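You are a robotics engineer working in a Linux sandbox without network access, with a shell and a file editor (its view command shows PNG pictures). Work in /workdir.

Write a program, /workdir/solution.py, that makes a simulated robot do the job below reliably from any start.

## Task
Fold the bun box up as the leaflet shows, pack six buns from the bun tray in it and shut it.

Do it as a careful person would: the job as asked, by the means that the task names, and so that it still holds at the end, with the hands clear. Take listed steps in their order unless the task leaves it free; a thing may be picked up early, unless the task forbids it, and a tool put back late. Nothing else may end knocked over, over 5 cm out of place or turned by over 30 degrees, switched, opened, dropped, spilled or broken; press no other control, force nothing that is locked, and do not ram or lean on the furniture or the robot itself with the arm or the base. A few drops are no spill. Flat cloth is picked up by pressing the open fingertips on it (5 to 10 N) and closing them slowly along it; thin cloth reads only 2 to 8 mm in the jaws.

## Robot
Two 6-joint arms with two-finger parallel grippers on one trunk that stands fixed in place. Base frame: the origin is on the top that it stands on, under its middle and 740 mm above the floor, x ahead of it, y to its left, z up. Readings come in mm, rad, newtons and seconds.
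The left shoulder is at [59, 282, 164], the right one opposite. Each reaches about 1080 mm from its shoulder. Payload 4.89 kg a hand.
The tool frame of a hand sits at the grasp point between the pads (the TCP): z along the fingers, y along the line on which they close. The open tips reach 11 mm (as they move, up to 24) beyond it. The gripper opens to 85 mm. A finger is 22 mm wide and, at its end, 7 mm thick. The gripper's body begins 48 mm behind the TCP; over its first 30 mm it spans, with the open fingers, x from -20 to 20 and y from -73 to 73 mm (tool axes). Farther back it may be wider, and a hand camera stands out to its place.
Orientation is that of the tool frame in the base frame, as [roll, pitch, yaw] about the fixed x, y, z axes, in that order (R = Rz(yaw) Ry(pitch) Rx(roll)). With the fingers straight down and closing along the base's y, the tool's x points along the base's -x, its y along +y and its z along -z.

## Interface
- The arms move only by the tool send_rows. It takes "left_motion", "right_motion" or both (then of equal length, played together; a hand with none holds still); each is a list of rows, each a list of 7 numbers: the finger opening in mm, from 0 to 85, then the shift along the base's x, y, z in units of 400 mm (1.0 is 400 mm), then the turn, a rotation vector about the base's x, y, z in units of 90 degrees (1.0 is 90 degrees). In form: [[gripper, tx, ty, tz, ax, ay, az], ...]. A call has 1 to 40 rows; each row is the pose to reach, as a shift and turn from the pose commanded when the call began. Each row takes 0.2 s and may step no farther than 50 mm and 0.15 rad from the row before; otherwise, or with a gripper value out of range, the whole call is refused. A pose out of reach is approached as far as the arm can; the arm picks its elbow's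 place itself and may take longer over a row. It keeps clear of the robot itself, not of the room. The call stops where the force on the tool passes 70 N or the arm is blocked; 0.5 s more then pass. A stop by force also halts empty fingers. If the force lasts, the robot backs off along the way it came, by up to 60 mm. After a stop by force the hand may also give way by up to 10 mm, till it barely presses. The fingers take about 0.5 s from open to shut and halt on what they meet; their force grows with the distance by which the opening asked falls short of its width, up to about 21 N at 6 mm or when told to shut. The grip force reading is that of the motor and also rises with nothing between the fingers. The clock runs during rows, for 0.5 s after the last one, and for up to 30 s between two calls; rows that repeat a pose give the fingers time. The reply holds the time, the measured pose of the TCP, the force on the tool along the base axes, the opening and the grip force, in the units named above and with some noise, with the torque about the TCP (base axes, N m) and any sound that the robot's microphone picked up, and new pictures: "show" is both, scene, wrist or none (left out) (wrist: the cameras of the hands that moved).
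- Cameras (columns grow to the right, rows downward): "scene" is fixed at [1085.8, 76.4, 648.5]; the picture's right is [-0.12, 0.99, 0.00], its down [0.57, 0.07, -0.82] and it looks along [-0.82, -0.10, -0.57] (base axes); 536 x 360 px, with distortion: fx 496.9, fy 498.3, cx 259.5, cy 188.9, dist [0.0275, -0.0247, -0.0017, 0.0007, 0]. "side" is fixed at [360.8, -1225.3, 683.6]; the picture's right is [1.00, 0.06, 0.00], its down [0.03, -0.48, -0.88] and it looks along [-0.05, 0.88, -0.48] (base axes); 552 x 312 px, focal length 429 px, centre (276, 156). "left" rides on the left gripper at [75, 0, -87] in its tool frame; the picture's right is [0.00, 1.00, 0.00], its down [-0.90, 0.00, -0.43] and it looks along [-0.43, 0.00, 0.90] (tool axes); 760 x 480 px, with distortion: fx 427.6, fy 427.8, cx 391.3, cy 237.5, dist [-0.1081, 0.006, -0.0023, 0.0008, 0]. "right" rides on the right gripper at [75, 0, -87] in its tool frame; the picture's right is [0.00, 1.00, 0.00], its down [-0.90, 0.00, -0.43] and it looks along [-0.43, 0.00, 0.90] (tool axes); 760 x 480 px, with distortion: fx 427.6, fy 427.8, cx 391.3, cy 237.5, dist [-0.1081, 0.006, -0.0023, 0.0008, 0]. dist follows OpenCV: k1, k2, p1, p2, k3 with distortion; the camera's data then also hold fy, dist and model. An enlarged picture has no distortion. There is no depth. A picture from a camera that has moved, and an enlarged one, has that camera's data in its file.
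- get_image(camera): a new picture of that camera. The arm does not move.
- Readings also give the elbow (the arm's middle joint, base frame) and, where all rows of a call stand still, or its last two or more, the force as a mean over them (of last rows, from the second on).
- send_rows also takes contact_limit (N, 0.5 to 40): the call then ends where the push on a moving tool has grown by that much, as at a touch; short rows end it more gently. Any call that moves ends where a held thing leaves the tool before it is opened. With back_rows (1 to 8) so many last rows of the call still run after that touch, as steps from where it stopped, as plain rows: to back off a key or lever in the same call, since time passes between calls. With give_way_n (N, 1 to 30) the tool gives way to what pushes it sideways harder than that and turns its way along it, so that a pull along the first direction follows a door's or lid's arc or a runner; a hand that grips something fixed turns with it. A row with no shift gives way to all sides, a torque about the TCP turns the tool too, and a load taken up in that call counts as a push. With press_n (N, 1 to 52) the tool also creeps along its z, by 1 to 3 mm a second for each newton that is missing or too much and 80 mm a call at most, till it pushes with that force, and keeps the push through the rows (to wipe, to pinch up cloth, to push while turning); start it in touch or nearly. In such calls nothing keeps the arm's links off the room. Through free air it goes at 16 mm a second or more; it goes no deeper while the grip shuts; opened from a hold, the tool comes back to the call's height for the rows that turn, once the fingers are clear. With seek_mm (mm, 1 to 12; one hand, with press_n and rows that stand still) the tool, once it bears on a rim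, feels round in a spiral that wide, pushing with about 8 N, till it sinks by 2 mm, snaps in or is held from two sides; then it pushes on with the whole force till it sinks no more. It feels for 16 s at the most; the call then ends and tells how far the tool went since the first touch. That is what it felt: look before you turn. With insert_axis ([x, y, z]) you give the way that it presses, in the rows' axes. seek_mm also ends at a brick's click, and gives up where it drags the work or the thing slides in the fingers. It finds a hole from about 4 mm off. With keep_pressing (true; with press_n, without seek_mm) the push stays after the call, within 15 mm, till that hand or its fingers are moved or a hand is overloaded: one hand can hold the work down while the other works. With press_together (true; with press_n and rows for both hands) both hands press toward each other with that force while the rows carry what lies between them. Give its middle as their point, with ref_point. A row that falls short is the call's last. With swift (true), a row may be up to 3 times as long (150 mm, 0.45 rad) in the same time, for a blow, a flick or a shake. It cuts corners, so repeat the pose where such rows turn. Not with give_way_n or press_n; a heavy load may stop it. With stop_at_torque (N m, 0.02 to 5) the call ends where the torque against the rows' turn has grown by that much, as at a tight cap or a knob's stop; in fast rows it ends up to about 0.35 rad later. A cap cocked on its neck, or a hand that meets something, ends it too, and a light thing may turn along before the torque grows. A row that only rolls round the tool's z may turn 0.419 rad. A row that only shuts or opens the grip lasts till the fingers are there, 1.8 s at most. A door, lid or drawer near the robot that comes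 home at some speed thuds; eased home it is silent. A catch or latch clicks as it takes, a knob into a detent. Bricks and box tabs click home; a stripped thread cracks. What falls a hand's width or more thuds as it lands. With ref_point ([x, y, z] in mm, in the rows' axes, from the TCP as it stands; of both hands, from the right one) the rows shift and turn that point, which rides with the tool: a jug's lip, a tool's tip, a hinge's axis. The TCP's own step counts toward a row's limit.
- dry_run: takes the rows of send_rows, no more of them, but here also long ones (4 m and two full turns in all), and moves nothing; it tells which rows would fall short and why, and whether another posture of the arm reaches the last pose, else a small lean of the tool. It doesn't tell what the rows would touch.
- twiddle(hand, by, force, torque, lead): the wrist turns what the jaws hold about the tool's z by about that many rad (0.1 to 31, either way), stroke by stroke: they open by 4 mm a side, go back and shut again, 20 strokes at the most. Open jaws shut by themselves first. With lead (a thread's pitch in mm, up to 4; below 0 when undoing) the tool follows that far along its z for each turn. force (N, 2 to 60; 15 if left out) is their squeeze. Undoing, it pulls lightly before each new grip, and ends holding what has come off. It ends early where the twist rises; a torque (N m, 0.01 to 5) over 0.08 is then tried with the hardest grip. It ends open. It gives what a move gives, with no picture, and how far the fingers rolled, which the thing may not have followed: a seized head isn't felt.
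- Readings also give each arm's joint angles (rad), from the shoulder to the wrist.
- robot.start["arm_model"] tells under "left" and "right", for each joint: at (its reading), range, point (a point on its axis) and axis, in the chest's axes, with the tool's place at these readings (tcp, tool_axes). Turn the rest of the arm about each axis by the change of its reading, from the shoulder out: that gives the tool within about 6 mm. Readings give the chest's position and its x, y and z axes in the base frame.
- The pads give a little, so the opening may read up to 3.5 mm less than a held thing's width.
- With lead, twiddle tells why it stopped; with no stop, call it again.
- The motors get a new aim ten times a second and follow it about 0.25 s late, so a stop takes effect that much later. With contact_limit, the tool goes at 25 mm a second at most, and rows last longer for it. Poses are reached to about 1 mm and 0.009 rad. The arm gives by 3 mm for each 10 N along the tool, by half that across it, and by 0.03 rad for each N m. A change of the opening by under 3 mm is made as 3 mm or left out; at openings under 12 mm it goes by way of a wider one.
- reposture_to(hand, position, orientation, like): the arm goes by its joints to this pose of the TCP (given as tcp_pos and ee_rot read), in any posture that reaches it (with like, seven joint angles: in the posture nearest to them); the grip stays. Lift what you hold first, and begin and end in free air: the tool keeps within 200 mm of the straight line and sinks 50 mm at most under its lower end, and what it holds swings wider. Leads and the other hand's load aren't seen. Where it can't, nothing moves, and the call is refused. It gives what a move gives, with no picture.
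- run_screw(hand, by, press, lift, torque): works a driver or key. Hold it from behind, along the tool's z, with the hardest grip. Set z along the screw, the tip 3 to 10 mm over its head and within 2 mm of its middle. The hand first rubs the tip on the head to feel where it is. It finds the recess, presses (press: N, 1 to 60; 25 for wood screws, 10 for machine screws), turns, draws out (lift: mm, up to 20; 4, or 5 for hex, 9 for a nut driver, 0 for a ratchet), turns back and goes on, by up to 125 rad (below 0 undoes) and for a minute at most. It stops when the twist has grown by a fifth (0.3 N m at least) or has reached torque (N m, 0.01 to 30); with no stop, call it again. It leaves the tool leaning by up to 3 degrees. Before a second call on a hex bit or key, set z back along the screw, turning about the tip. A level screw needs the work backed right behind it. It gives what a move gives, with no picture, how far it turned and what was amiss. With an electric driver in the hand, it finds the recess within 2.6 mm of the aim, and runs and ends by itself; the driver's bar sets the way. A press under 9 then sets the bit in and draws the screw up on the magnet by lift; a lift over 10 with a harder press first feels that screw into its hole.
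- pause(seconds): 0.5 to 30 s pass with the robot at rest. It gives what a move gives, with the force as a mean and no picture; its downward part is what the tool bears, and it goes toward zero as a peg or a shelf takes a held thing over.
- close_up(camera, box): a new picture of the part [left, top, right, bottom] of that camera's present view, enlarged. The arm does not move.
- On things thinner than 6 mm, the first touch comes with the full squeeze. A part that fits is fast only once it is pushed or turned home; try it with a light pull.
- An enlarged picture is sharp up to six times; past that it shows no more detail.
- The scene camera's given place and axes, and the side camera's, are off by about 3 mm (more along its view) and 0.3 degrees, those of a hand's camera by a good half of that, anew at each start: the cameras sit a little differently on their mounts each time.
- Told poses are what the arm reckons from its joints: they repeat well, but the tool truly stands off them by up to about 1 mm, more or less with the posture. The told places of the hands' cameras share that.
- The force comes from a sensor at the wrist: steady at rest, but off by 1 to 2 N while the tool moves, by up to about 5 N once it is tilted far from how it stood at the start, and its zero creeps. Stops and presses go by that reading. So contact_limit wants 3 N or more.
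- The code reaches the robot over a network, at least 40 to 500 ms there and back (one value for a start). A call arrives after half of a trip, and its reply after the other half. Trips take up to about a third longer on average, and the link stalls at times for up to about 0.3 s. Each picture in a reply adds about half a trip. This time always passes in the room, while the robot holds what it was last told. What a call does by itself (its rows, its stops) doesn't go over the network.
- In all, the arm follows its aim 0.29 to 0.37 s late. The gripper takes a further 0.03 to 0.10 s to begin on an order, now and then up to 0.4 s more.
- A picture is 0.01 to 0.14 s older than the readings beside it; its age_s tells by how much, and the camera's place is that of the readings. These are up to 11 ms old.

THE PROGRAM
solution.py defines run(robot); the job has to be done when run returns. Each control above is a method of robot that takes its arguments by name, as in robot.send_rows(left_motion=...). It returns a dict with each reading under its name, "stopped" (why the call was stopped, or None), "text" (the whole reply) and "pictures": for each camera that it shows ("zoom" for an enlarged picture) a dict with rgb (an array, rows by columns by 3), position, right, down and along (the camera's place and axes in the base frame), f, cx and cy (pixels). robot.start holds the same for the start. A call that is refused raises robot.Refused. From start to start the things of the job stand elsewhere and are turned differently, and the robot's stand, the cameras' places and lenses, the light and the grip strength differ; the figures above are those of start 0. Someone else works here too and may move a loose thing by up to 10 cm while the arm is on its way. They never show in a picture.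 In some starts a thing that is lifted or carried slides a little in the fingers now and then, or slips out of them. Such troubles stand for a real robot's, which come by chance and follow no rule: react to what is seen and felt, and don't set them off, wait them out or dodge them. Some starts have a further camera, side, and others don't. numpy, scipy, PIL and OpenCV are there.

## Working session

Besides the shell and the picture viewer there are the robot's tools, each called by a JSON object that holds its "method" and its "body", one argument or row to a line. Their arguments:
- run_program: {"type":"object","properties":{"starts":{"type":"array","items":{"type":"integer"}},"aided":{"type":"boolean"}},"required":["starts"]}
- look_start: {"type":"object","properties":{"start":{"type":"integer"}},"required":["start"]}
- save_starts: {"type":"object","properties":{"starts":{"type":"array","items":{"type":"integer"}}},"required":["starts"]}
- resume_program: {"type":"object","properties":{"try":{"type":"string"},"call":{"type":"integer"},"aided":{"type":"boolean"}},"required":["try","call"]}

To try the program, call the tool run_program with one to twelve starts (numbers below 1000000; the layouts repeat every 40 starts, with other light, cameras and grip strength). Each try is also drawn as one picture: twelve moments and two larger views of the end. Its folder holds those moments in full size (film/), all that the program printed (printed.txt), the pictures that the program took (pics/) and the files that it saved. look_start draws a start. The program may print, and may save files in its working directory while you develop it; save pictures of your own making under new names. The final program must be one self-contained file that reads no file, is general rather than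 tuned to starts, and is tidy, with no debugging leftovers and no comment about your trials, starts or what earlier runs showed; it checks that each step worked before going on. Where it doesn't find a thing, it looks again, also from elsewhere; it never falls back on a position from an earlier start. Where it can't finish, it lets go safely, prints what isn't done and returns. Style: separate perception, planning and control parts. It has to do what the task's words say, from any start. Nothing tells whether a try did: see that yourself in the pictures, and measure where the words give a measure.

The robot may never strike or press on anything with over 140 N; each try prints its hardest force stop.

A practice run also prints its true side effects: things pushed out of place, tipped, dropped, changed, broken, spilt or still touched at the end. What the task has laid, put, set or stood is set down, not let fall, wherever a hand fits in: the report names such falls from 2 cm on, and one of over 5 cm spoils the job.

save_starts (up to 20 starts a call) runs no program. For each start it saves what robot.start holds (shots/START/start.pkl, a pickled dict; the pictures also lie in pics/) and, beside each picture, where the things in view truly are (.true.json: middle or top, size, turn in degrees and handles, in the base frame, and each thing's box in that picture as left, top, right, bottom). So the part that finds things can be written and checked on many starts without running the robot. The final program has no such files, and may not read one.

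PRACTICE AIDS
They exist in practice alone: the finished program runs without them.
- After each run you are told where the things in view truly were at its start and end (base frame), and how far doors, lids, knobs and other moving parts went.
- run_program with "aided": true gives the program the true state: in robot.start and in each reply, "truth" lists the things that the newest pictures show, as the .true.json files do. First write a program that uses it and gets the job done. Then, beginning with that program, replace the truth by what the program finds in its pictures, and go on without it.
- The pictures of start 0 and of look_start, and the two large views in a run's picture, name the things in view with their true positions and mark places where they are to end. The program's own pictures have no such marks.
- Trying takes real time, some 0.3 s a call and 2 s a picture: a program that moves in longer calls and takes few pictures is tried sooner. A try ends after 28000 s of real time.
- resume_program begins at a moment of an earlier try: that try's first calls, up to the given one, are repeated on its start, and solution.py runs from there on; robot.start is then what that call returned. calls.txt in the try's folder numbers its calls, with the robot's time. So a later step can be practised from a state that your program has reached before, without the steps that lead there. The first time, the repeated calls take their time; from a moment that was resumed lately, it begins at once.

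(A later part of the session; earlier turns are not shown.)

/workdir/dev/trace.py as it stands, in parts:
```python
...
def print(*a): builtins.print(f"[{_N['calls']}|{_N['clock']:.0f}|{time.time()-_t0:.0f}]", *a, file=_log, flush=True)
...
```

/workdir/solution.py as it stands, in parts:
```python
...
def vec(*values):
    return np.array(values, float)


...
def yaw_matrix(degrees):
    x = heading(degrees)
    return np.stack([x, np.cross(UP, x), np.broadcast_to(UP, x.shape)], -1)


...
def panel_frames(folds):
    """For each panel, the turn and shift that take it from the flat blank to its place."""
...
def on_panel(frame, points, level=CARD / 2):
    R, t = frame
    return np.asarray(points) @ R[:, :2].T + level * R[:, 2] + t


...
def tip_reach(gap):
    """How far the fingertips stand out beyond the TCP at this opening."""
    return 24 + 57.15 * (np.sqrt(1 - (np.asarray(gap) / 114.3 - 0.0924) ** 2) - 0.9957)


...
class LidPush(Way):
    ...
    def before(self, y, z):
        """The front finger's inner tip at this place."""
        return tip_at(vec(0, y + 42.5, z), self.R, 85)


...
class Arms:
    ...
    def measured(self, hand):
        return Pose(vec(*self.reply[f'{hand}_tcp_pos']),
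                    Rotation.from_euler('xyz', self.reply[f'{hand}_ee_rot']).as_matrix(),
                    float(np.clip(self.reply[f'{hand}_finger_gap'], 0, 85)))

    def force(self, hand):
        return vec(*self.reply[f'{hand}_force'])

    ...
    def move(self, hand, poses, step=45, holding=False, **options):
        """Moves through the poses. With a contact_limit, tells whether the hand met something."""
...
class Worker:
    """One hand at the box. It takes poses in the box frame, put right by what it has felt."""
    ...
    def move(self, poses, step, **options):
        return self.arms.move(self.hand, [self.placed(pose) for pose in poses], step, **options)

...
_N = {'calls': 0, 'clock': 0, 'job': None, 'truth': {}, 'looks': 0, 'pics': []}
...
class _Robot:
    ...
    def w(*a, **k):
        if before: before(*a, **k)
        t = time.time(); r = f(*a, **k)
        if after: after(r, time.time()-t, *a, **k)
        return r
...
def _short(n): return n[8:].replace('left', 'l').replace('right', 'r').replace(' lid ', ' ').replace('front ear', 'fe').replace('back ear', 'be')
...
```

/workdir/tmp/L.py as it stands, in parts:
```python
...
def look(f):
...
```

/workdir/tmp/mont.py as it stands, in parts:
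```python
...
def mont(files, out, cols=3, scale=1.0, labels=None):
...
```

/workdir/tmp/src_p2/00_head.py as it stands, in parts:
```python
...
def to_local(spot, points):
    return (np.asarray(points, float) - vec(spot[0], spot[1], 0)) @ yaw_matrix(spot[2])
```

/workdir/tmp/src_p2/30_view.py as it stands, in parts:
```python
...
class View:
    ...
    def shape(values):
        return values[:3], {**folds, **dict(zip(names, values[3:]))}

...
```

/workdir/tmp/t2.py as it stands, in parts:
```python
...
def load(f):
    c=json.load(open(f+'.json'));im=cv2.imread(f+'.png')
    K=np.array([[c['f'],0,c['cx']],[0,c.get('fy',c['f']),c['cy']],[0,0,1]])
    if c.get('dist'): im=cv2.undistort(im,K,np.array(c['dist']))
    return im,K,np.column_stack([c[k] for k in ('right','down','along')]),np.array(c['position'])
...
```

```bash
cd /workdir && cat sum lg | head -80; ls runs/055_start200 | head -30; grep -n "STATE" runs/055_start202/log.txt | cut -c1-140 | tail -5
```

```text
#!/usr/bin/env python3
"""./sum RUN : digest of each start's log"""
import sys,glob,re,itertools
for d in sorted(glob.glob(f'/workdir/runs/{sys.argv[1]}*')):
    L=open(d+'/log.txt').read().split('\n');out=[]
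    for l in L:
        m=re.match(r'\[(\d+)\|(\d+)\|(\d+)\] (.*)',l);c,t=(m[1],m[4]) if m else ('',l)
        if t.startswith('PLAN '):
            n=re.match(r'PLAN (.*) (left|right) cost',t)
            out.append((c,''.join(w[0] for w in n[1].split())+(n[1][-3] if 'wing' in n[1] else n[1][1] if ' ' not in n[1] else '')+n[2][0].upper()))
        elif t.startswith('CARRY'): out.append(('','>'+t[6]))
        elif t.startswith('LGRIP'): out.append((c,'LEAF'))
        elif re.match('Trying|Giving|Not tid|Not done|DRY|.*Error|  File',t): out.append((c,'['+t.replace('Trying again: ','').replace('the ','').split('. Not done')[0][:90]+']'))
    s=[]
    for n,g in itertools.groupby(out,key=lambda x:x[1]):
        g=list(g);s.append(n+(f'x{len(g)}' if len(g)>1 else '')+('@'+g[0][0] if g[0][0] and (n[0] in '[L' or n[:2] in('ba','bu','li') or len(sys.argv)>2) else ''))
    print('==',d.split('/')[-1][4:],L[-2][:25],' '.join(s)[:900])
#!/usr/bin/env python3
"""./lg RUN_startN FROM TO : log lines of these calls"""
import sys,re
a,b=int(sys.argv[2]),int(sys.argv[3])
for l in open(f'/workdir/runs/{sys.argv[1]}/log.txt'):
    m=re.match(r'\[(\d+)\|(\d+)\|(\d+)\] +(.*)',l)
    if m and a<=int(m[1])<=b and 'STATE' not in l and (len(sys.argv)<5 or re.search(sys.argv[4],l)):
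        t=re.sub(r' +',' ',m[4]).replace(', ',',').replace('[ ','[').replace(' ]',']').replace("'",'')
        t=re.sub(r'stopped in row (\d+) \(\w+ hand\)',r'r\1',t);t=re.sub(r' O \[[^]]*\]',lambda o:'' if max(map(lambda x:abs(float(x)),o[0][4:-1].split(',')))<3 else ' O'+str([round(float(x)) for x in o[0][4:-1].split(',')]).replace(' ',''),t)
        print(m[1],re.sub(r'^\w+/','',t)[:230])
calls.txt
film
film.png
log.txt
look001.pkl
look002.pkl
look003.pkl
look004.pkl
look005.pkl
look006.pkl
look007.pkl
look008.pkl
look009.pkl
look010.pkl
look011.pkl
look012.pkl
look013.pkl
look014.pkl
look015.pkl
look016.pkl
look017.pkl
look018.pkl
look019.pkl
look020.pkl
look021.pkl
look022.pkl
look023.pkl
look024.pkl
look025.pkl
look026.pkl
303:[329|805|1386] STATE {'call': 329, 'spot': [450.2, -111.2, 82.1], 'folds': {'left wall': 91.0, 'left front ear': 86.0, 'left back ear': 
319:[345|843|1428] STATE {'call': 345, 'spot': [450.3, -113.7, 82.4], 'folds': {'left wall': 91.0, 'left front ear': 86.0, 'left back ear': 
334:[360|875|1459] STATE {'call': 360, 'spot': [450.0, -113.8, 82.2], 'folds': {'left wall': 91.0, 'left front ear': 86.0, 'left back ear': 
338:[364|878|1464] STATE {'call': 364, 'spot': [449.8, -114.2, 82.2], 'folds': {'left wall': 91.0, 'left front ear': 86.0, 'left back ear': 
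374:[403|971|1592] STATE {'call': 403, 'spot': [430.0, -116.4, 81.7], 'folds': {'left wall': 91.0, 'left front ear': 86.0, 'left back ear': 
```

```bash
cd /workdir && for s in 202 210; do echo == $s; n=$(grep -n "PLAN lid" runs/055_start$s/log.txt | head -1 | cut -d: -f1); tail -n +$n runs/055_start$s/log.txt | grep -v STATE | cut -c1-260; done
```

```text
== 202
[377|900|1485] PLAN lid left cost 145 lean 0 (array([  0. , 140.3,  58.8]), 42) [ 398.7 -111.9   82.3]
[378|906|1488]    hover_over/travel l 16 [ -0.6 170.4 264.6] F [-0.9, -0.4, -0.2] O [-0.8, -0.3, -0.7] g 84.8 0.1  
[379|908|1489]    hover_over/travel r 7 [-205.6  -56.8  329.6] F [0.0, -1.8, 0.0] O [-1.1, -0.5, -0.3] g 0.0 31.3  
[382|908|1493] look46 fit [ 399.5 -111.9   81.9] share 0.97 sd 2.0 ERR [ 0.5 -0.9 -0.1] tilt 0 0.3s {'lid flap': 53.2, 'lid': 9.1, 'r wing': 92.6, 'l wing': 92.2, 'back wall': 44.6, 'r be': 86.6, 'l be': 86.3, 'r side': 89.9}
[384|913|1496]    lower/lower l 7 [  0.2 170.1 143.4] F [-1.4, -0.4, 0.2] O [-0.2, -1.7, 0.0] g 84.8 0.0  
[385|922|1508]    shut/lay_lid l 40 [  0.2 -80.4 105.6] F [-2.5, 0.2, 0.9] O [0.0, -1.8, -0.1] g 85.2 0.3  
[386|926|1513]    next_step/shut r 14 [  1.9 139.8 150.3] F [-0.6, -0.2, -0.1] O [-1.9, -0.1, 1.2] g 0.0 31.4  
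[387|928|1516]    lower/lower r 6 [  0.2 140.   58.8] F [-1.4, -0.5, -0.4] O [-1.7, -0.1, 1.1] g 0.0 32.1  
[388|930|1518]    shut/back_up r 4 [ -0.  100.   58.5] F [-2.0, 0.0, 0.1] O [-1.9, 0.0, 0.8] g 0.0 31.3  
[389|932|1522]    shut/back_up r 6 [-0.2 88.2 58.3] F [-3.2, 0.7, -0.4] O [-1.5, 0.2, 1.2] g 0.0 31.4  
[390|933|1524]    shut/back_up l 3 [  0.4 -87.1 106. ] F [-2.1, 0.1, 0.9] O [-1.8, 0.1, -0.6] g 85.2 0.3  
[391|935|1527]    shut/back_up r 4 [-0.2 79.5 58.7] F [-3.0, 0.4, 0.7] O [-1.1, -0.1, 1.2] g 0.0 31.2  
[392|936|1529]    shut/back_up l 3 [  0.1 -95.9 105.4] F [-2.5, 0.5, 0.8] O [-1.7, 0.0, -0.7] g 85.2 0.8  
[393|946|1543]    shut/tuck_flap l 40 [  0.3 -29.8  83.5] F [1.9, -0.1, 1.2] O [-4.5, 0.4, -0.6] g 85.2 0.9  
[394|949|1548]    shut/tuck_flap l 11 [ -0.1 -34.4  78.3] F [-4.2, -0.5, 5.8] O [-1.7, -0.1, -0.5] g 85.6 2.0  
[395|953|1555]    shut/press_lid l 15 [ -0.7 -52.3  70.4] F [-8.5, 2.5, 21.9] O [-1.7, -0.1, -0.4] g 85.6 2.6  
[397|965|1572]    shut/press_lid l 5 [ -0.5 -55.2  77. ] F [-2.4, -0.4, 3.1] O [-1.6, -0.1, -0.6] g 85.6 1.9  
[398|967|1576]    next_step/shut r 5 [ -0.2 115.6  58.4] F [-1.1, 0.0, -0.7] O [-1.9, -0.2, 3.2] g 0.0 31.8  
[399|969|1579]    leave/lift r 5 [ -0.3 115.3 149.7] F [-0.6, -0.3, -1.0] O [-1.8, 0.1, 3.3] g 0.0 31.4  
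[400|971|1582]    shut/lift l 5 [  0.3 -55.6 175.9] F [-1.4, 0.2, -0.3] O [-0.6, -0.1, -0.9] g 85.2 0.2  
[403|971|1587] look47 fit [ 416.6 -113.9   81.9] share 0.47 sd 3.8 ERR [-14.4   3.1  -0.1] tilt 0 0.3s {'lid flap': 62.4, 'lid': 54.9, 'wall top': 84.2, 'r wing': 92.6, 'l wing': 92.1, 'back wall': 68.0, 'inner wall': 95.0, 'front wall': 89.5}
[403|971|1587] look47 fit [ 431.4 -115.9   81.8] share 0.47 sd 3.9 ERR [ 0.4  1.1 -0.2] tilt 0 0.3s {'lid flap': 62.4, 'lid': 54.9, 'wall top': 84.2, 'r wing': 92.6, 'l wing': 92.1, 'back wall': 68.0, 'inner wall': 95.0, 'front wall': 89.5}
[403|971|1590] look47 fit [ 430.  -116.4   81.7] share 0.63 sd 3.2 ERR [-1.   0.6 -0.3] tilt 0 0.3s {'lid flap': 62.4, 'lid': 54.9, 'wall top': 84.2, 'r wing': 92.6, 'l wing': 92.1, 'back wall': 68.0, 'inner wall': 95.0, 'front wall': 89.5}
[403|971|1592] look47 fit [ 430.7 -129.6  335.4] share 0.17 sd 5.0 ERR [  -0.3  -12.6 -106.6] tilt 0 0.2s {'lid flap': 62.4, 'lid': 54.9, 'wall top': 84.2, 'r wing': 92.6, 'l wing': 92.1, 'back wall': 68.0, 'inner wall': 95.0, 'front wall': 89.5}
[403|971|1592] rather 0.79
[404|980|1600]    let_go/grip l 3 [  0.5 -24.8 175.6] F [-1.4, 0.0, 0.0] O [-0.8, -0.1, -1.1] g 85.2 0.7  
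[405|982|1601]    let_go/lift l 3 [  0.8 -24.8 205.4] F [-1.4, -0.3, -0.4] O [-0.6, -0.2, -0.9] g 84.8 0.1  
[406|983|1603]    let_go/lift r 3 [ -0.7 146.3 180.3] F [-1.4, 0.3, -1.0] O [-1.3, -0.4, -0.3] g 0.0 31.5  
[407|990|1609]    go_to_rest/travel l 30 [613.6 -64.9 317.8] F [-0.8, -0.5, -0.1] O [-1.5, 0.2, -1.0] g 84.8 0.2  
[408|995|1611]    go_to_rest/travel r 18 [  80.7 -118.3  320.4] F [-1.4, -0.4, 0.2] O [-1.0, -0.8, 0.0] g 85.2 0.1  
[408|995|1611] END
== 210
[434|1193|1854] PLAN lid right cost 58 lean 0 (array([  0. , 140.3,  58.8]), 42) [ 155.9 -167.8 -101.4]
[435|1204|1862]    hover_over/travel l 28 [-259.9  186.   299.6] F [0.2, 0.9, -1.4] O [0.5, 0.0, -0.4] g 0.0 23.3  
[436|1213|1869]    hover_over/travel l 40 [-279.1  214.2  225.4] F [-0.2, 0.3, -0.2] O [0.5, -0.3, -0.1] g 0.0 23.5  
[437|1215|1871]    hover_over/travel l 4 [-278.4  209.1  219.8] F [0.1, 0.3, 0.5] O [0.6, -0.3, -0.2] g 0.0 23.4  
[438|1221|1877]    hover_over/travel r 25 [-12.7 -68.  300.4] F [-0.4, 0.6, 0.3] O [0.4, 0.4, 0.4] g 85.1 0.1  
[439|1224|1880]    hover_over/travel r 11 [ -0.3 170.9 264.9] F [-0.4, 0.3, 0.3] O [0.3, 0.2, 0.4] g 85.1 0.0  
[442|1224|1885] look54 fit [ 155.3 -163.5 -101.1] share 0.87 sd 2.4 ERR [ 0.3  2.5 -0.1] tilt 0 0.3s {'lid flap': 46.0, 'lid': 9.2, 'l wing': 91.9, 'r wing': 93.0, 'back wall': 45.0, 'l be': 86.6, 'r be': 87.1}
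[444|1230|1888]    lower/lower r 7 [  0.2 170.5 143.9] F [-0.2, 0.2, 1.5] O [0.1, 0.6, 0.1] g 85.1 0.0  
[445|1239|1904]    shut/lay_lid r 40 [  0.2 -81.5 105.3] F [0.7, 0.7, 1.9] O [0.3, 0.3, 0.0] g 85.1 0.3  
[446|1242|1908]    next_step/shut l 11 [  3.2 139.9 149.9] F [0.5, 2.2, -3.5] O [0.8, 0.4, 1.7] g 0.0 23.1  
[447|1244|1911]    lower/lower l 6 [ -0.1 141.2  58.4] F [0.4, 1.8, -3.4] O [0.9, 0.7, 1.4] g 0.0 23.2  
[448|1246|1914]    shut/back_up l 4 [  0.4 100.   59.6] F [0.4, 1.3, -3.6] O [1.2, 0.5, 1.3] g 0.0 23.4  
[449|1248|1917]    shut/back_up l 6 [ 0.4 87.1 59.3] F [1.2, 0.1, -3.3] O [0.6, 0.2, 1.6] g 0.0 22.9  
[450|1250|1920]    shut/back_up r 3 [  0.2 -89.3 105.4] F [1.2, 0.3, 0.9] O [0.3, 1.5, -3.8] g 85.1 0.7  
[451|1252|1923]    shut/back_up l 4 [ 0.3 79.1 59.6] F [1.2, 2.0, -3.6] O [0.2, 0.6, 1.6] g 0.0 23.5  
[452|1254|1925]    shut/back_up r 3 [ -0.3 -97.2 104.7] F [0.9, -0.5, 0.7] O [0.2, 1.8, -3.6] g 85.1 0.5  
[453|1263|1940]    shut/tuck_flap r 40 [ -0.1 -31.1  83.3] F [-3.1, 1.9, 2.4] O [3.3, 1.1, -4.5] g 85.1 0.3  
[454|1266|1944]    shut/tuck_flap r 11 [ -0.  -35.6  77.4] F [3.1, -0.3, 5.5] O [0.1, 1.8, -3.8] g 85.6 0.9  
[455|1270|1950]    shut/press_lid r 15 [  0.1 -56.9  62. ] F [0.9, 1.0, 3.0] O [0.5, 1.7, -3.7] g 85.1 0.1  
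[457|1283|1964]    shut/press_lid r 5 [  0.5 -57.   75.2] F [-0.2, 0.5, -0.3] O [0.4, 1.4, -3.7] g 85.1 0.2  
[458|1285|1966]    next_step/shut l 5 [ -0.2 114.8  59.1] F [0.1, 1.7, -3.6] O [-0.1, 0.5, -0.2] g 0.0 23.6  
[459|1288|1967]    leave/lift l 5 [ -0.  114.7 150.9] F [0.2, 1.9, -3.9] O [0.2, 0.4, -0.6] g 0.0 23.8  
[460|1290|1969]    shut/lift r 5 [  0.8 -57.4 175.3] F [-0.2, 0.4, -0.1] O [0.4, 1.4, -3.5] g 85.1 0.0  
[463|1290|1973] look55 fit [ 133.2 -159.4 -101.1] share 0.97 sd 2.3 ERR [ 1.2  1.6 -0.1] tilt 0 0.3s {'wall top': 88.1, 'lid': 94.5, 'back wall': 87.7, 'inner wall': 91.1, 'lid flap': 85.2, 'front wall': 89.4, 'l be': 89.5, 'r be': 89.5, 'l fe': 89.6}
[463|1290|1973] look55 fit [ 132.3 -160.  -101.1] share 0.92 sd 2.9 ERR [ 0.3  1.  -0.1] tilt 0 0.3s {'wall top': 88.1, 'lid': 94.5, 'back wall': 87.7, 'inner wall': 91.1, 'lid flap': 85.2, 'front wall': 89.4, 'l be': 89.5, 'r be': 89.5, 'l fe': 89.6}
[463|1290|1974] rather 0.99
[464|1294|1975]    let_go/lift l 3 [ -0.4 137.4 180.5] F [0.4, 1.6, -3.8] O [-0.2, 0.4, -0.3] g 0.0 22.5  
[465|1296|1977]    let_go/grip r 3 [  0.7 -34.9 175.1] F [-0.1, 0.1, -0.2] O [0.6, 1.3, -3.8] g 85.1 0.1  
[466|1297|1978]    let_go/lift r 3 [  0.1 -34.3 205.1] F [0.6, 0.3, 0.3] O [0.2, 1.5, -3.6] g 85.1 0.1  
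[467|1304|1982]    go_to_rest/travel l 28 [-479.9  276.8  313.2] F [0.0, 0.0, 0.1] O [0.5, 0.2, 0.1] g 85.1 0.2  
[468|1311|1986]    go_to_rest/travel r 29 [-53.5 394.  330. ] F [-0.2, 0.2, 0.5] O [-0.1, 0.2, -0.1] g 85.1 0.0  
[468|1311|1986] END
```

```bash
cd /workdir && cat tmp/L.py; cat tmp/mont.py; for s in 200 212; do echo == $s; n=$(grep -n "PLAN lid" runs/055_start$s/log.txt | head -1 | cut -d: -f1); tail -n +$n runs/055_start$s/log.txt | grep -v STATE | grep -E "tuck|press_lid|fit|rather|Trying|back_up" | cut -c1-330; done
```

```text
exec(open('/workdir/tmp/P.py').read())
def look(f):
    D=pickle.load(open(f,'rb'));A={h:Arm(h,Pose(*D['poses'][h])).body for h in HANDS};V=[]
    for c,p in D['pics'].items():
        p={**p,'rgb':cv2.imdecode(p['rgb'],1)}
        B=join(MAST,*PEDESTAL.values(),*[some(A[h],np.r_[:WRIST,HAND+3:13]) if h==c else A[h] for h in HANDS])
        v=View(p,B,1.5 if c in HANDS else 4);v.name=c;K=np.diag([*v.focal,1]);K[:2,2]=v.centre
        v.rgb=cv2.undistort(p['rgb'],K,vec(*p['dist'])) if p.get('dist') is not None else p['rgb'];V.append(v)
    return V,D
import sys, cv2, numpy as np
def mont(files, out, cols=3, scale=1.0, labels=None):
    ims=[]
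    for i,f in enumerate(files):
        im=cv2.imread(f) if isinstance(f,str) else f.copy()
        if scale!=1: im=cv2.resize(im,None,fx=scale,fy=scale,interpolation=cv2.INTER_AREA if scale<1 else cv2.INTER_CUBIC)
        cv2.putText(im,str(labels[i] if labels else i),(4,16),0,0.55,(0,255,255),2)
        ims.append(im)
    H=max(i.shape[0] for i in ims);W=max(i.shape[1] for i in ims)
    rows=(len(ims)+cols-1)//cols
    M=np.zeros((rows*H,cols*W,3),np.uint8)
    for k,im in enumerate(ims):
        M[k//cols*H:k//cols*H+im.shape[0],k%cols*W:k%cols*W+im.shape[1]]=im
    cv2.imwrite(out,M)
if __name__=='__main__':
    fs=sys.argv[4:]
    mont(fs,sys.argv[1],int(sys.argv[2]),float(sys.argv[3]),[f.split('/')[-1][:-4] for f in fs])
== 200
[459|1158|1868] look61 fit [ 261.3 -157.4   63. ] share 0.97 sd 2.9 ERR [-0.7 -0.4 -0. ] tilt 0 0.3s {'lid flap': 53.4, 'lid': 9.0, 'r wing': 92.7, 'l wing': 92.4, 'back wall': 44.2, 'r be': 87.4, 'l be': 86.5}
[465|1180|1901]    shut/back_up l 4 [10.7 98.4 57.2] F [-0.9, 2.5, 0.5] O [-0.6, 0.1, 1.1] g 0.0 27.1  
[466|1182|1905]    shut/back_up l 6 [10.  86.4 57. ] F [-2.2, 3.6, 1.1] O [-0.3, -0.2, 1.2] g 0.0 27.4  
[467|1184|1908]    shut/back_up r 3 [ -0.1 -87.8 105.2] F [-1.3, 0.4, 0.8] O [-0.7, 2.8, 1.4] g 85.3 0.4  
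[468|1186|1910]    shut/back_up l 4 [ 9.9 78.  57.6] F [-1.4, 2.9, 1.8] O [-0.5, 0.1, 1.3] g 0.0 27.3  
[469|1188|1913]    shut/back_up r 3 [ -0.5 -95.9 105.1] F [-1.8, 0.5, 0.8] O [-0.3, 2.6, 1.0] g 85.3 0.8  
[470|1197|1927]    shut/tuck_flap r 40 [ -0.2 -30.5  83.2] F [2.1, -1.9, 1.2] O [-3.0, 4.1, 0.9] g 85.3 1.1  
[471|1200|1932]    shut/tuck_flap r 11 [ -0.2 -34.8  77.5] F [-4.0, 1.3, 7.2] O [0.1, 2.7, 1.0] g 85.7 1.3  
[472|1204|1938]    shut/press_lid r 15 [  0.8 -52.9  70.2] F [-8.9, 3.3, 28.4] O [-0.1, 2.8, 1.1] g 85.7 1.8  
[474|1217|1952]    shut/press_lid r 5 [  0.2 -55.1  76.7] F [-1.8, 3.1, 5.4] O [-0.1, 2.8, 0.9] g 85.7 1.3  
[480|1223|1965] look62 fit [ 282.7 -168.2   62.2] share 0.47 sd 3.8 ERR [-8.3  4.8  0.2] tilt 0 0.3s {'lid flap': 64.3, 'lid': 53.9, 'wall top': 82.4, 'r wing': 92.7, 'l wing': 92.4, 'back wall': 68.5, 'inner wall': 96.7, 'front wall': 89.5}
[480|1223|1966] look62 fit [ 290.2 -173.7   62.3] share 0.48 sd 3.7 ERR [-0.8 -0.7  0.3] tilt 0 0.3s {'lid flap': 64.3, 'lid': 53.9, 'wall top': 82.4, 'r wing': 92.7, 'l wing': 92.4, 'back wall': 68.5, 'inner wall': 96.7, 'front wall': 89.5}
[480|1223|1968] look62 fit [ 287.2 -171.9   62.2] share 0.55 sd 2.8 ERR [-3.8  1.1  0.2] tilt 0 0.2s {'lid flap': 64.3, 'lid': 53.9, 'wall top': 82.4, 'r wing': 92.7, 'l wing': 92.4, 'back wall': 68.5, 'inner wall': 96.7, 'front wall': 89.5}
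[480|1223|1971] look62 fit [ 283.2 -169.9  347.4] share 0.13 sd 4.7 ERR [ -7.8   3.1 -74.6] tilt 0 0.3s {'lid flap': 64.3, 'lid': 53.9, 'wall top': 82.4, 'r wing': 92.7, 'l wing': 92.4, 'back wall': 68.5, 'inner wall': 96.7, 'front wall': 89.5}
[480|1223|1971] rather 0.59
== 212
[480|1023|1806] look63 fit [ 281.  -126.2  -76.8] share 0.93 sd 2.3 ERR [2.  1.8 0.2] tilt 0 0.3s {'lid flap': 54.3, 'lid': 9.9, 'l wing': 92.5, 'r wing': 92.7, 'back wall': 43.6, 'l be': 86.5, 'r be': 87.1}
[486|1041|1833]    shut/back_up l 4 [ -0.3 100.3  58.3] F [0.4, 0.0, 0.4] O [1.0, -0.1, -0.2] g 0.0 34.6  
[487|1043|1837]    shut/back_up l 6 [ 0.4 87.2 59.1] F [3.0, 0.4, 1.5] O [0.8, -1.0, -0.2] g 0.0 33.8  
[488|1045|1839]    shut/back_up r 3 [ -0.2 -88.5 105.3] F [1.6, -0.3, 0.1] O [1.2, -0.2, 0.4] g 85.3 0.4  
[489|1046|1842]    shut/back_up l 4 [ 0.1 80.  59.2] F [2.1, 0.9, 0.8] O [0.8, -0.4, 0.7] g 0.0 34.7  
[490|1048|1845]    shut/back_up r 3 [  0.4 -95.7 104.9] F [2.2, -0.2, 0.0] O [0.6, 0.6, 0.8] g 85.3 0.2  
[491|1056|1858]    shut/tuck_flap r 40 [  0.3 -29.5  83.1] F [-2.4, -1.8, 0.8] O [3.7, 1.2, 0.8] g 85.3 0.4  
[492|1060|1861]    shut/tuck_flap r 11 [  0.4 -33.5  78.1] F [3.2, 0.8, 5.1] O [1.0, 0.3, 0.9] g 85.7 0.6  
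[493|1063|1867]    shut/press_lid r 15 [ -0.1 -50.9  69.2] F [8.5, 0.4, 14.3] O [0.7, 0.4, 0.7] g 85.7 0.7  
[495|1076|1884]    shut/press_lid r 5 [ -0.1 -55.3  75.7] F [2.3, 0.0, 0.3] O [0.5, 0.3, 0.8] g 85.3 0.0  
[501|1081|1896] look64 fit [ 247.8 -134.9  -76.6] share 0.93 sd 2.0 ERR [0.8 1.1 0.4] tilt 0 0.3s {'lid': 78.9, 'lid flap': 92.9, 'wall top': 91.3, 'back wall': 86.1, 'inner wall': 87.9, 'l wing': 92.4, 'r wing': 92.6, 'front wall': 89.4}
[501|1081|1896] look64 fit [ 248.7 -139.2  -76.5] share 0.60 sd 4.4 ERR [ 1.7 -3.2  0.5] tilt 0 0.3s {'lid': 78.9, 'lid flap': 92.9, 'wall top': 91.3, 'back wall': 86.1, 'inner wall': 87.9, 'l wing': 92.4, 'r wing': 92.6, 'front wall': 89.4}
[501|1081|1896] rather 0.99
[512|1120|1926] Trying again: the right hand: out of reach.
```

```bash
cd /workdir && ls runs/055_start202/film runs/055_start202/ | grep -v look | head -40; cat dev/e33.py
```

```text
runs/055_start202/:
calls.txt
film
film.png
log.txt
pics
printed.txt
solution.py

runs/055_start202/film:
00_0s.png
01_73s.png
02_132s.png
03_207s.png
04_306s.png
05_426s.png
06_582s.png
07_633s.png
08_707s.png
09_833s.png
10_901s.png
11_995s.png
def _truth(arms, tag):
    T = {}; box = None; job = _N['job']
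    for cam in ('scene', 'side', 'left', 'right'):
        try: r = arms.robot.r.get_image(camera=cam); _N['calls'] += 1
        except Exception: continue
        for t in r.get('truth', []):
            if t['name'] == 'bun box': box = to_local(job.spot, t['centre'])[:2], round(wrap(t['yaw'] - job.spot[2]), 1)
            if 'now' in t and any(k in t['name'] for k in ('wing', 'flap', 'back wall', 'box lid')): T[_short(t['name'])] = t['now']
        if box and 'lid flap' in T and 'back wall' in T: break
    print('T', tag, box, T)
_wrap(Worker, 'tuck_flap', lambda w, way: (_truth(w.arms, 'before'), print('offset', to_local((0, 0, w.spot[2]), w.offset))), lambda r, t, w, way: _truth(w.arms, 'tucked'))
_wrap(Arms, 'wait', lambda a, s: _truth(a, 'wait'))
MOST_TROUBLES = 0
```

```bash
cd /workdir && cat > tmp/sl.py <<'E'
import sys
exec(open('/workdir/tmp/L.py').read())
sys.path.insert(0,'/workdir/tmp')
from mont import mont
# usage: sl.py out.png scale file:cam ...
ims=[];labs=[]
for a in sys.argv[3:]:
    f,c=a.split(':');r,n=f.split('@')
    V,D=look(f'/workdir/runs/{r}/look{int(n):03d}.pkl')
    for v in V:
        if v.name[0] in c: ims.append(v.rgb[...,::-1].copy());labs.append(f'{r[4:]}@{n} {v.name}')
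mont(ims,sys.argv[1],2,float(sys.argv[2]),labs)
E
python3 tmp/sl.py tmp/o.png 0.8 055_start202@46:l 055_start202@47:lr 055_start200@62:r 055_start212@63:r 055_start212@64:r; python3 - <<'E'
exec(open('/workdir/tmp/L.py').read())
for r,n in (('202',46),('202',47),('200',61),('200',62),('212',63),('210',54)):
    D=pickle.load(open(f'/workdir/runs/055_start{r}/look{n:03d}.pkl','rb'))
    b=[t for t in D['truth'] if t['name']=='bun box'][0]
    spot=(*b['centre'][:2],b['yaw'])
    seen={}
    for t in D['truth']:
        if t['name'].startswith('bun') and 'box' not in t['name'] and 'tray' not in t['name']: seen[tuple(np.round(to_local(spot,t['centre'])))]=t.get('tilt')
    print(r,n,[(tuple(int(x) for x in k),v) for k,v in seen.items()])
E
```

```text
202 46 [((-58, 31, 17), 0), ((59, 31, 17), 0), ((2, 31, 17), 0), ((-56, -25, 17), 0), ((57, -25, 17), 0), ((-2, -24, 17), 0)]
202 47 [((-56, 34, 17), 0), ((61, 32, 17), 0), ((2, 33, 17), 0), ((-55, -30, 17), 0), ((59, -30, 17), 0), ((-1, -29, 17), 0)]
200 61 [((-56, 31, 17), 0), ((58, 31, 17), 0), ((1, 30, 17), 0), ((-56, -24, 17), 0), ((57, -24, 17), 0), ((1, -25, 17), 0)]
200 62 [((-56, 33, 17), 0), ((58, 33, 17), 0), ((1, 32, 17), 0), ((-57, -27, 17), 0), ((57, -28, 17), 0), ((1, -29, 17), 0)]
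212 63 [((-56, 33, 17), 0), ((60, 31, 17), 0), ((2, 31, 17), 0), ((-55, -23, 17), 0), ((60, -22, 17), 0), ((-1, -20, 17), 0)]
210 54 [((-54, 32, 17), 0), ((62, 32, 17), 0), ((2, 31, 17), 0), ((-54, -25, 17), 0), ((60, -23, 17), 0), ((2, -23, 17), 0)]
```

View /workdir/tmp/o.png

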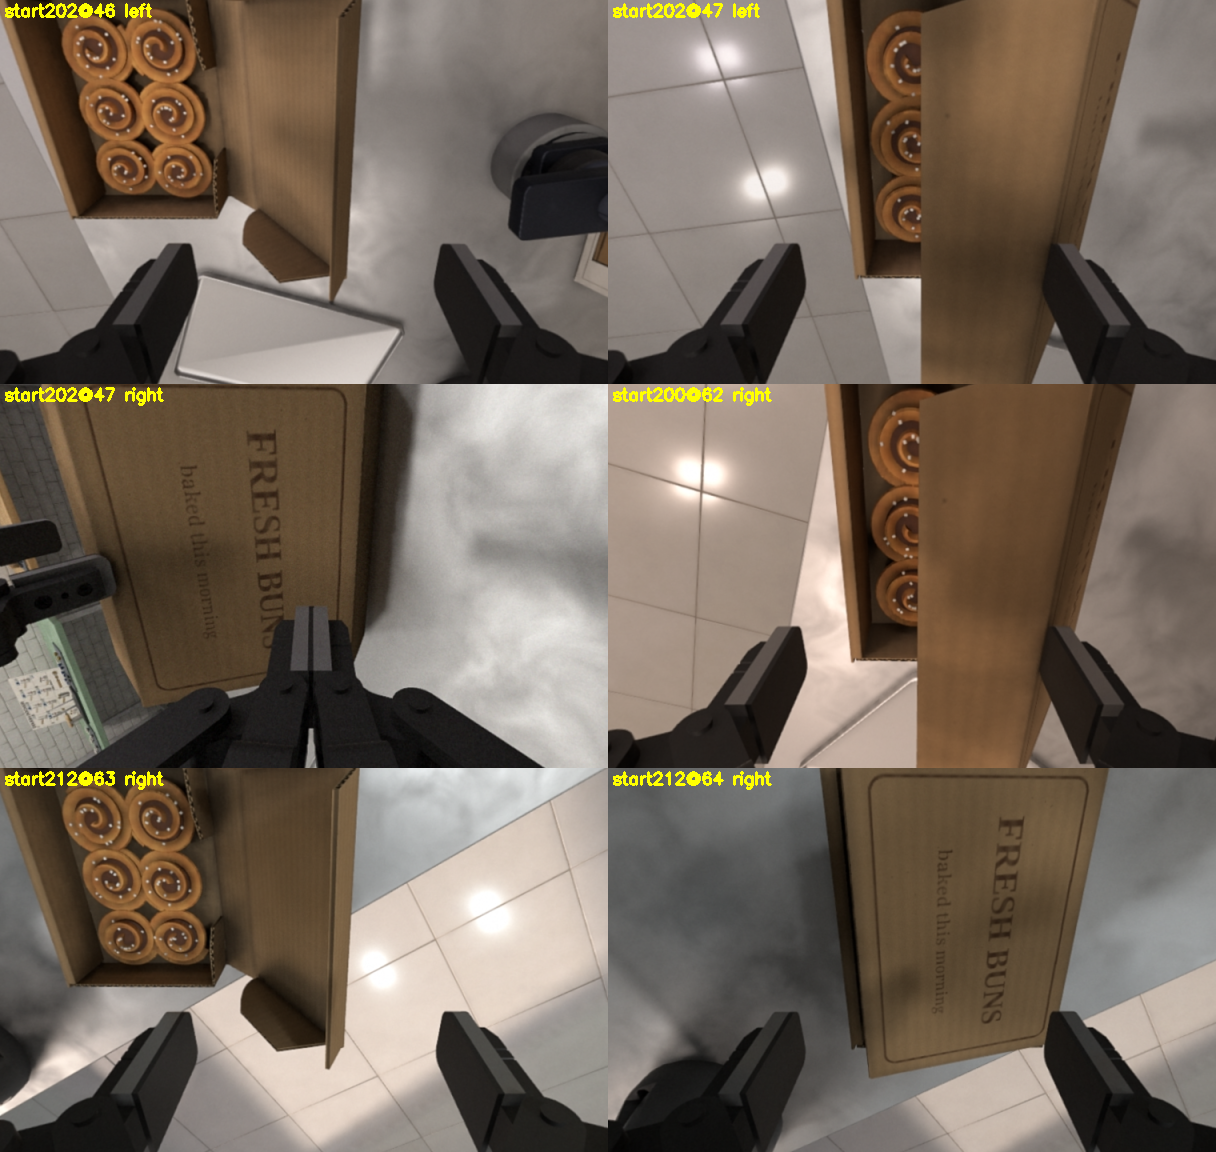

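```bash
cd /workdir && cat mkd; ls runs/055_start202/pics | grep -c side; ls runs/055_start200/pics | grep -c side; ls runs/055_start212/pics | grep -c side; ls runs/055_start210/pics | grep -c side
cat > dev/e34.py <<'E'
def _truth(w, tag):
    arms = w.arms
    T = {}; box = None; job = _N['job']; buns = []
    for cam in ('scene', 'side', 'left', 'right'):
        try: r = arms.robot.r.get_image(camera=cam); _N['calls'] += 1
        except Exception: continue
        for t in r.get('truth', []):
            if t['name'] == 'bun box': box = vec(*t['centre'][:2], t['yaw'])
            if 'now' in t and any(k in t['name'] for k in ('flap', 'back wall', 'box lid')): T[_short(t['name'])] = t['now']
        if box is not None and 'lid flap' in T and 'back wall' in T and 'lid' in T: break
    if box is None or len(T) < 3: return print('T', tag, box, T)
    fr = panel_frames({'back': T['back wall'], 'lid': T['lid'], 'flap': T['lid flap']})
    tip = on_panel(fr['flap'], [(0, 305.5)])[0]; edge = on_panel(fr['flap'], [(0, 263)])[0]
    m = arms.measured(w.hand); f = to_local(box, m.p + tip_reach(85) * m.R[:, 2]) - 42.5 * Y
    print('T', tag, 'box', to_local(w.spot, box * (1, 1, 0))[:2], list(T.items()), 'edge', edge[1:], 'tip', tip[1:], 'finger', f[1:], 'F', arms.force(w.hand) @ yaw_matrix(w.spot[2]))
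def tuck_flap(self, way):
    print('offset', to_local((0, 0, self.spot[2]), self.offset)); _truth(self, 'laid')
    for y, z in ((-88, 82), (-78, 79), (-68, 77), (-62, 75.5), (-56, 74), (-57, 71), (-60, 68), (-63, 65), (-67, 60), (-73, 58), (-80, 56), (-83, 51)):
        self.move([way.before(y, z)], 2); _truth(self, (y, z))
        if self.arms.force(self.hand)[2] > 15: break
    raise SystemExit
Worker.tuck_flap = tuck_flap
_run2 = run
def run(robot):
    try: _run2(robot)
    except SystemExit: pass
E
./mkd 055_start202 364 && cat dev/e34.py >> solution.py
```

```text
#!/bin/bash
# dev build; optional: ./mkd TRY CALL  -> resume state from that try's log
cd /workdir; cat src/*.py dev/trace.py > solution.py
if [ -n "$1" ]; then echo "RESUME = $(grep -h "STATE {'call': $2," runs/$1/log.txt | head -1 | sed 's/.*STATE //')" >> solution.py; tail -1 solution.py | cut -c1-150; fi
python3 -m py_compile solution.py
2
2
2
2
RESUME = {'call': 364, 'spot': [449.8, -114.2, 82.2], 'folds': {'left wall': 91.0, 'left front ear': 86.0, 'left back ear': 86.0, 'right wall': 91.0, 
```

{"method": "resume_program", "body": {
  "try": "055_start202",
  "call": 364,
  "aided": true
}}

```text
start 202: the program ran to its end; ended at 970 s after 53 calls; force stops 0; side effects: bun box lid is still touched; bun box flap is still touched; picture: runs/056_start202/film.png
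truly, at the start (base frame, mm): bun box middle [398.0, -159.0, 2.0], turned 87.0 degrees; bun middle [301.0, 208.0, 18.0], turned 84.0 degrees; bun box inside top [396.0, -159.0, 3.0], turned 87.0 degrees; bun middle [221.0, 249.0, 18.0], turned -50.0 degrees; bun middle [423.0, 247.0, 18.0], turned 151.0 degrees; bun middle [343.0, 288.0, 18.0], turned 17.0 degrees; bun middle [381.0, 167.0, 18.0], turned -142.0 degrees; bun middle [263.0, 329.0, 18.0], turned -117.0 degrees; bun box right front ear middle [504.0, -39.0, 2.0], turned to -0.0 degrees (shut 90.0, open 0.0); bun box inner wall middle [555.0, -166.0, 2.0], turned to -0.0 degrees (shut 90.0, open 0.0); bun box wall top middle [526.0, -165.0, 2.0], turned to -0.0 degrees (shut 90.0, open 0.0); bun box front wall middle [498.0, -164.0, 2.0], turned to -0.0 degrees (shut 90.0, open 0.0); bun box right side middle [404.0, -34.0, 2.0], turned to 0.0 degrees (shut 90.0, open 0.0); bun box left front ear middle [492.0, -288.0, 2.0], turned to -0.0 degrees (shut 90.0, open 0.0); bun box right back ear middle [305.0, -30.0, 2.0], turned to 0.0 degrees (shut 90.0, open 0.0); bun box back wall middle [298.0, -154.0, 2.0], turned to -0.0 degrees (shut 90.0, open 0.0)
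truly, at the end (base frame, mm): bun box middle [433.0, -120.0, 1.0], turned 82.0 degrees; bun middle [392.0, -172.0, 17.0], turned 148.0 degrees; bun box inside top [432.0, -120.0, 3.0], turned 82.0 degrees; bun middle [409.0, -56.0, 17.0], turned 78.0 degrees; bun middle [401.0, -114.0, 17.0], turned 84.0 degrees; bun middle [453.0, -180.0, 17.0], turned -38.0 degrees; bun middle [469.0, -67.0, 17.0], turned 151.0 degrees; bun middle [460.0, -125.0, 17.0], turned 172.0 degrees; bun box lid middle [428.0, -120.0, 64.0], turned to 79.5 degrees (shut 90.0, open 0.0); bun box lid flap middle [493.0, -129.0, 55.0], turned to 104.8 degrees (shut 90.0, open 0.0); bun box back wall middle [360.0, -110.0, 27.0], turned to 90.5 degrees (shut 90.0, open 0.0); bun box wall top middle [504.0, -130.0, 53.0], turned to 84.2 degrees (shut 90.0, open 0.0); bun box inner wall middle [500.0, -130.0, 28.0], turned to 95.0 degrees (shut 90.0, open 0.0); bun box front wall middle [507.0, -131.0, 27.0], turned to 89.5 degrees (shut 90.0, open 0.0); bun box right back ear middle [373.0, -41.0, 27.0], turned to 90.1 degrees (shut 90.0, open 0.0); bun box left back ear middle [353.0, -180.0, 27.0], turned to 90.2 degrees (shut 90.0, open 0.0)
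truly, parts that move: bun box right front ear turns from 90 (shut) to 0 (open) degrees: -0 at the start, -68.1 to 141.7 on the way, 89.6 at the end; bun box inner wall turns from 90 (shut) to 0 (open) degrees: -0 at the start, -0.2 to 108.7 on the way, 95 at the end; bun box wall top turns from 90 (shut) to 0 (open) degrees: -0 at the start, -0.4 to 97.2 on the way, 84.2 at the end; bun box front wall turns from 90 (shut) to 0 (open) degrees: -0 at the start, -0.1 to 90.5 on the way, 89.5 at the end; bun box right side turns from 90 (shut) to 0 (open) degrees: 0 at the start, 0 to 157.6 on the way, 89.9 at the end; bun box left front ear turns from 90 (shut) to 0 (open) degrees: -0 at the start, -70 to 144.4 on the way, 89.6 at the end; bun box right back ear turns from 90 (shut) to 0 (open) degrees: 0 at the start, -68.1 to 144.1 on the way, 90.1 at the end; bun box back wall turns from 90 (shut) to 0 (open) degrees: -0 at the start, -0.7 to 90.6 on the way, 90.5 at the end
```

```bash
cd /workdir; grep -E "\] (T |offset)" runs/056_start202/log.txt | sed "s/[()',]//g" | cut -c16-260; ls runs/056_start202/pics | tail -20 | tr '\n' ' '
```

```text
offset [  0.  -15.6   0. ]
T laid box [  0.  -15.5] [lid flap 52.8 back wall 90.5 lid 69.8] edge [-56.8  98.7] tip [-92.4  75.5] finger [-123.1   94.1] F [-0.1  2.2  1. ]
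T -88 82 box [ -0.1 -14.5] [lid flap 52.6 back wall 90.5 lid 69.4] edge [-56.5  99.6] tip [-92.3  76.8] finger [-89.3  82.5] F [-0.4  0.5  1.3]
T -78 79 box [ -0.1 -14.5] [lid flap 63.6 back wall 90.2 lid 69.2] edge [-55.8 100.7] tip [-86.9  71.7] finger [-79.2  79.6] F [-0.5 -0.8  1.7]
T -68 77 box [ -0.1 -14.5] [lid flap 82.4 lid 68.2 back wall 89.7] edge [-54.1 104.1] tip [-75.1  67.2] finger [-69.5  77.6] F [-0.5 -1.5  1.6]
T -62 75.5 box [ -0.1 -14.5] [lid 67.9 back wall 89.6 lid flap 94.1] edge [-53.6 105. ] tip [-67.   64.7] finger [-63.6  75.9] F [ 0.3 -2.6  2.3]
T -56 74 box [ -0.1 -14.5] [lid 68.3 back wall 89.5 lid flap 106.4] edge [-53.8 104.3] tip [-58.1  62. ] finger [-57.5  73.6] F [-0.6 -2.8  1.6]
T -57 71 box [ -0.1 -14.5] [lid 69.0 back wall 89.5 lid flap 106.4] edge [-54.4 102.8] tip [-58.2  60.4] finger [-58.   71.9] F [ 0.3 -2.2  3.7]
T -60 68 box [  0.  -15.5] [lid 70.2 back wall 90.5 lid flap 105.9] edge [-57.2  97.8] tip [-59.7  55.3] finger [-59.   69.5] F [1.5 3.1 5. ]
T -63 65 box [  0.3 -17.5] [lid 73.6 back wall 90.5 lid flap 105.5] edge [-59.6  89.9] tip [-59.9  47.4] finger [-59.8  66.7] F [-0.5  4.6  5.4]
T -67 60 box [ -0.4 -19.6] [lid 76.5 back wall 90.5 lid flap 105.2] edge [-61.4  83.2] tip [-59.8  40.7] finger [-61.1  63.7] F [ 1.1  4.9 10.9]
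T -73 58 box [  0.4 -25.6] [lid 77.1 lid flap 105.1 back wall 90.5] edge [-61.7  81.7] tip [-59.7  39.3] finger [-60.6  62.6] F [-0.4  6.5 12.1]
T -80 56 box [ -0.8 -30.8] [lid 78.0 lid flap 105.0 back wall 90.5] edge [-62.2  79.6] tip [-59.6  37.2] finger [-61.8  61.5] F [ 0.5  7.  14.7]
T -83 51 box [ -0.6 -32.8] [lid 79.5 lid flap 104.8 back wall 90.6] edge [-63.   75.8] tip [-59.3  33.5] finger [-61.9  59.6] F [ 1.3  8.9 20.2]
446_scene.json 446_scene.png 448_scene.json 448_scene.png 450_scene.json 450_scene.png 452_scene.json 452_scene.png 454_scene.json 454_scene.png 456_scene.json 456_scene.png 458_scene.json 458_scene.png 460_scene.json 460_scene.png 462_scene.json 462_scene.png 464_scene.json 464_scene.png 
```

```bash
cd /workdir && ls runs/056_start202/film; python3 -c "
import cv2
im=cv2.imread('runs/056_start202/film.png');print(im.shape)
cv2.imwrite('tmp/o.png',im[im.shape[0]*3//5-60:])"; python3 - <<'E'
import json,glob
import numpy as np
d=json.load(open(sorted(glob.glob('/workdir/shots/2/pics/*scene.true.json')+glob.glob('/workdir/shots/2/*scene.true.json'))[0]))
for t in (d if isinstance(d,list) else d.get('things',d)):
    if t['name'] in('bun','bun box lid flap','bun box lid','bun box right wing'): print(t)
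E
```

```text
00_0s.png
01_81s.png
02_129s.png
03_218s.png
04_350s.png
05_503s.png
06_767s.png
07_903s.png
08_947s.png
09_956s.png
10_963s.png
11_970s.png
(1000, 1280, 3)
{'name': 'bun', 'centre': [301.0, 208.0, 18.0], 'size': [52.0, 52.0, 28.0], 'yaw': 84.0, 'tilt': 0, 'foot_top_z': [4.0, 33.0], 'box': [332, 258, 364, 283]}
{'name': 'bun', 'centre': [221.0, 249.0, 18.0], 'size': [52.0, 52.0, 28.0], 'yaw': -50.0, 'tilt': 0, 'foot_top_z': [4.0, 33.0], 'box': [375, 251, 397, 276]}
{'name': 'bun', 'centre': [423.0, 247.0, 18.0], 'size': [52.0, 52.0, 28.0], 'yaw': 151.0, 'tilt': 0, 'foot_top_z': [4.0, 33.0], 'box': [301, 303, 335, 333]}
{'name': 'bun', 'centre': [343.0, 288.0, 18.0], 'size': [52.0, 52.0, 28.0], 'yaw': 17.0, 'tilt': 0, 'foot_top_z': [4.0, 33.0], 'box': [348, 294, 370, 322]}
{'name': 'bun', 'centre': [381.0, 167.0, 18.0], 'size': [52.0, 52.0, 28.0], 'yaw': -142.0, 'tilt': 0, 'foot_top_z': [4.0, 33.0], 'box': [290, 265, 321, 293]}
{'name': 'bun', 'centre': [263.0, 329.0, 18.0], 'size': [52.0, 52.0, 28.0], 'yaw': -117.0, 'tilt': 0, 'foot_top_z': [4.0, 33.0]}
```

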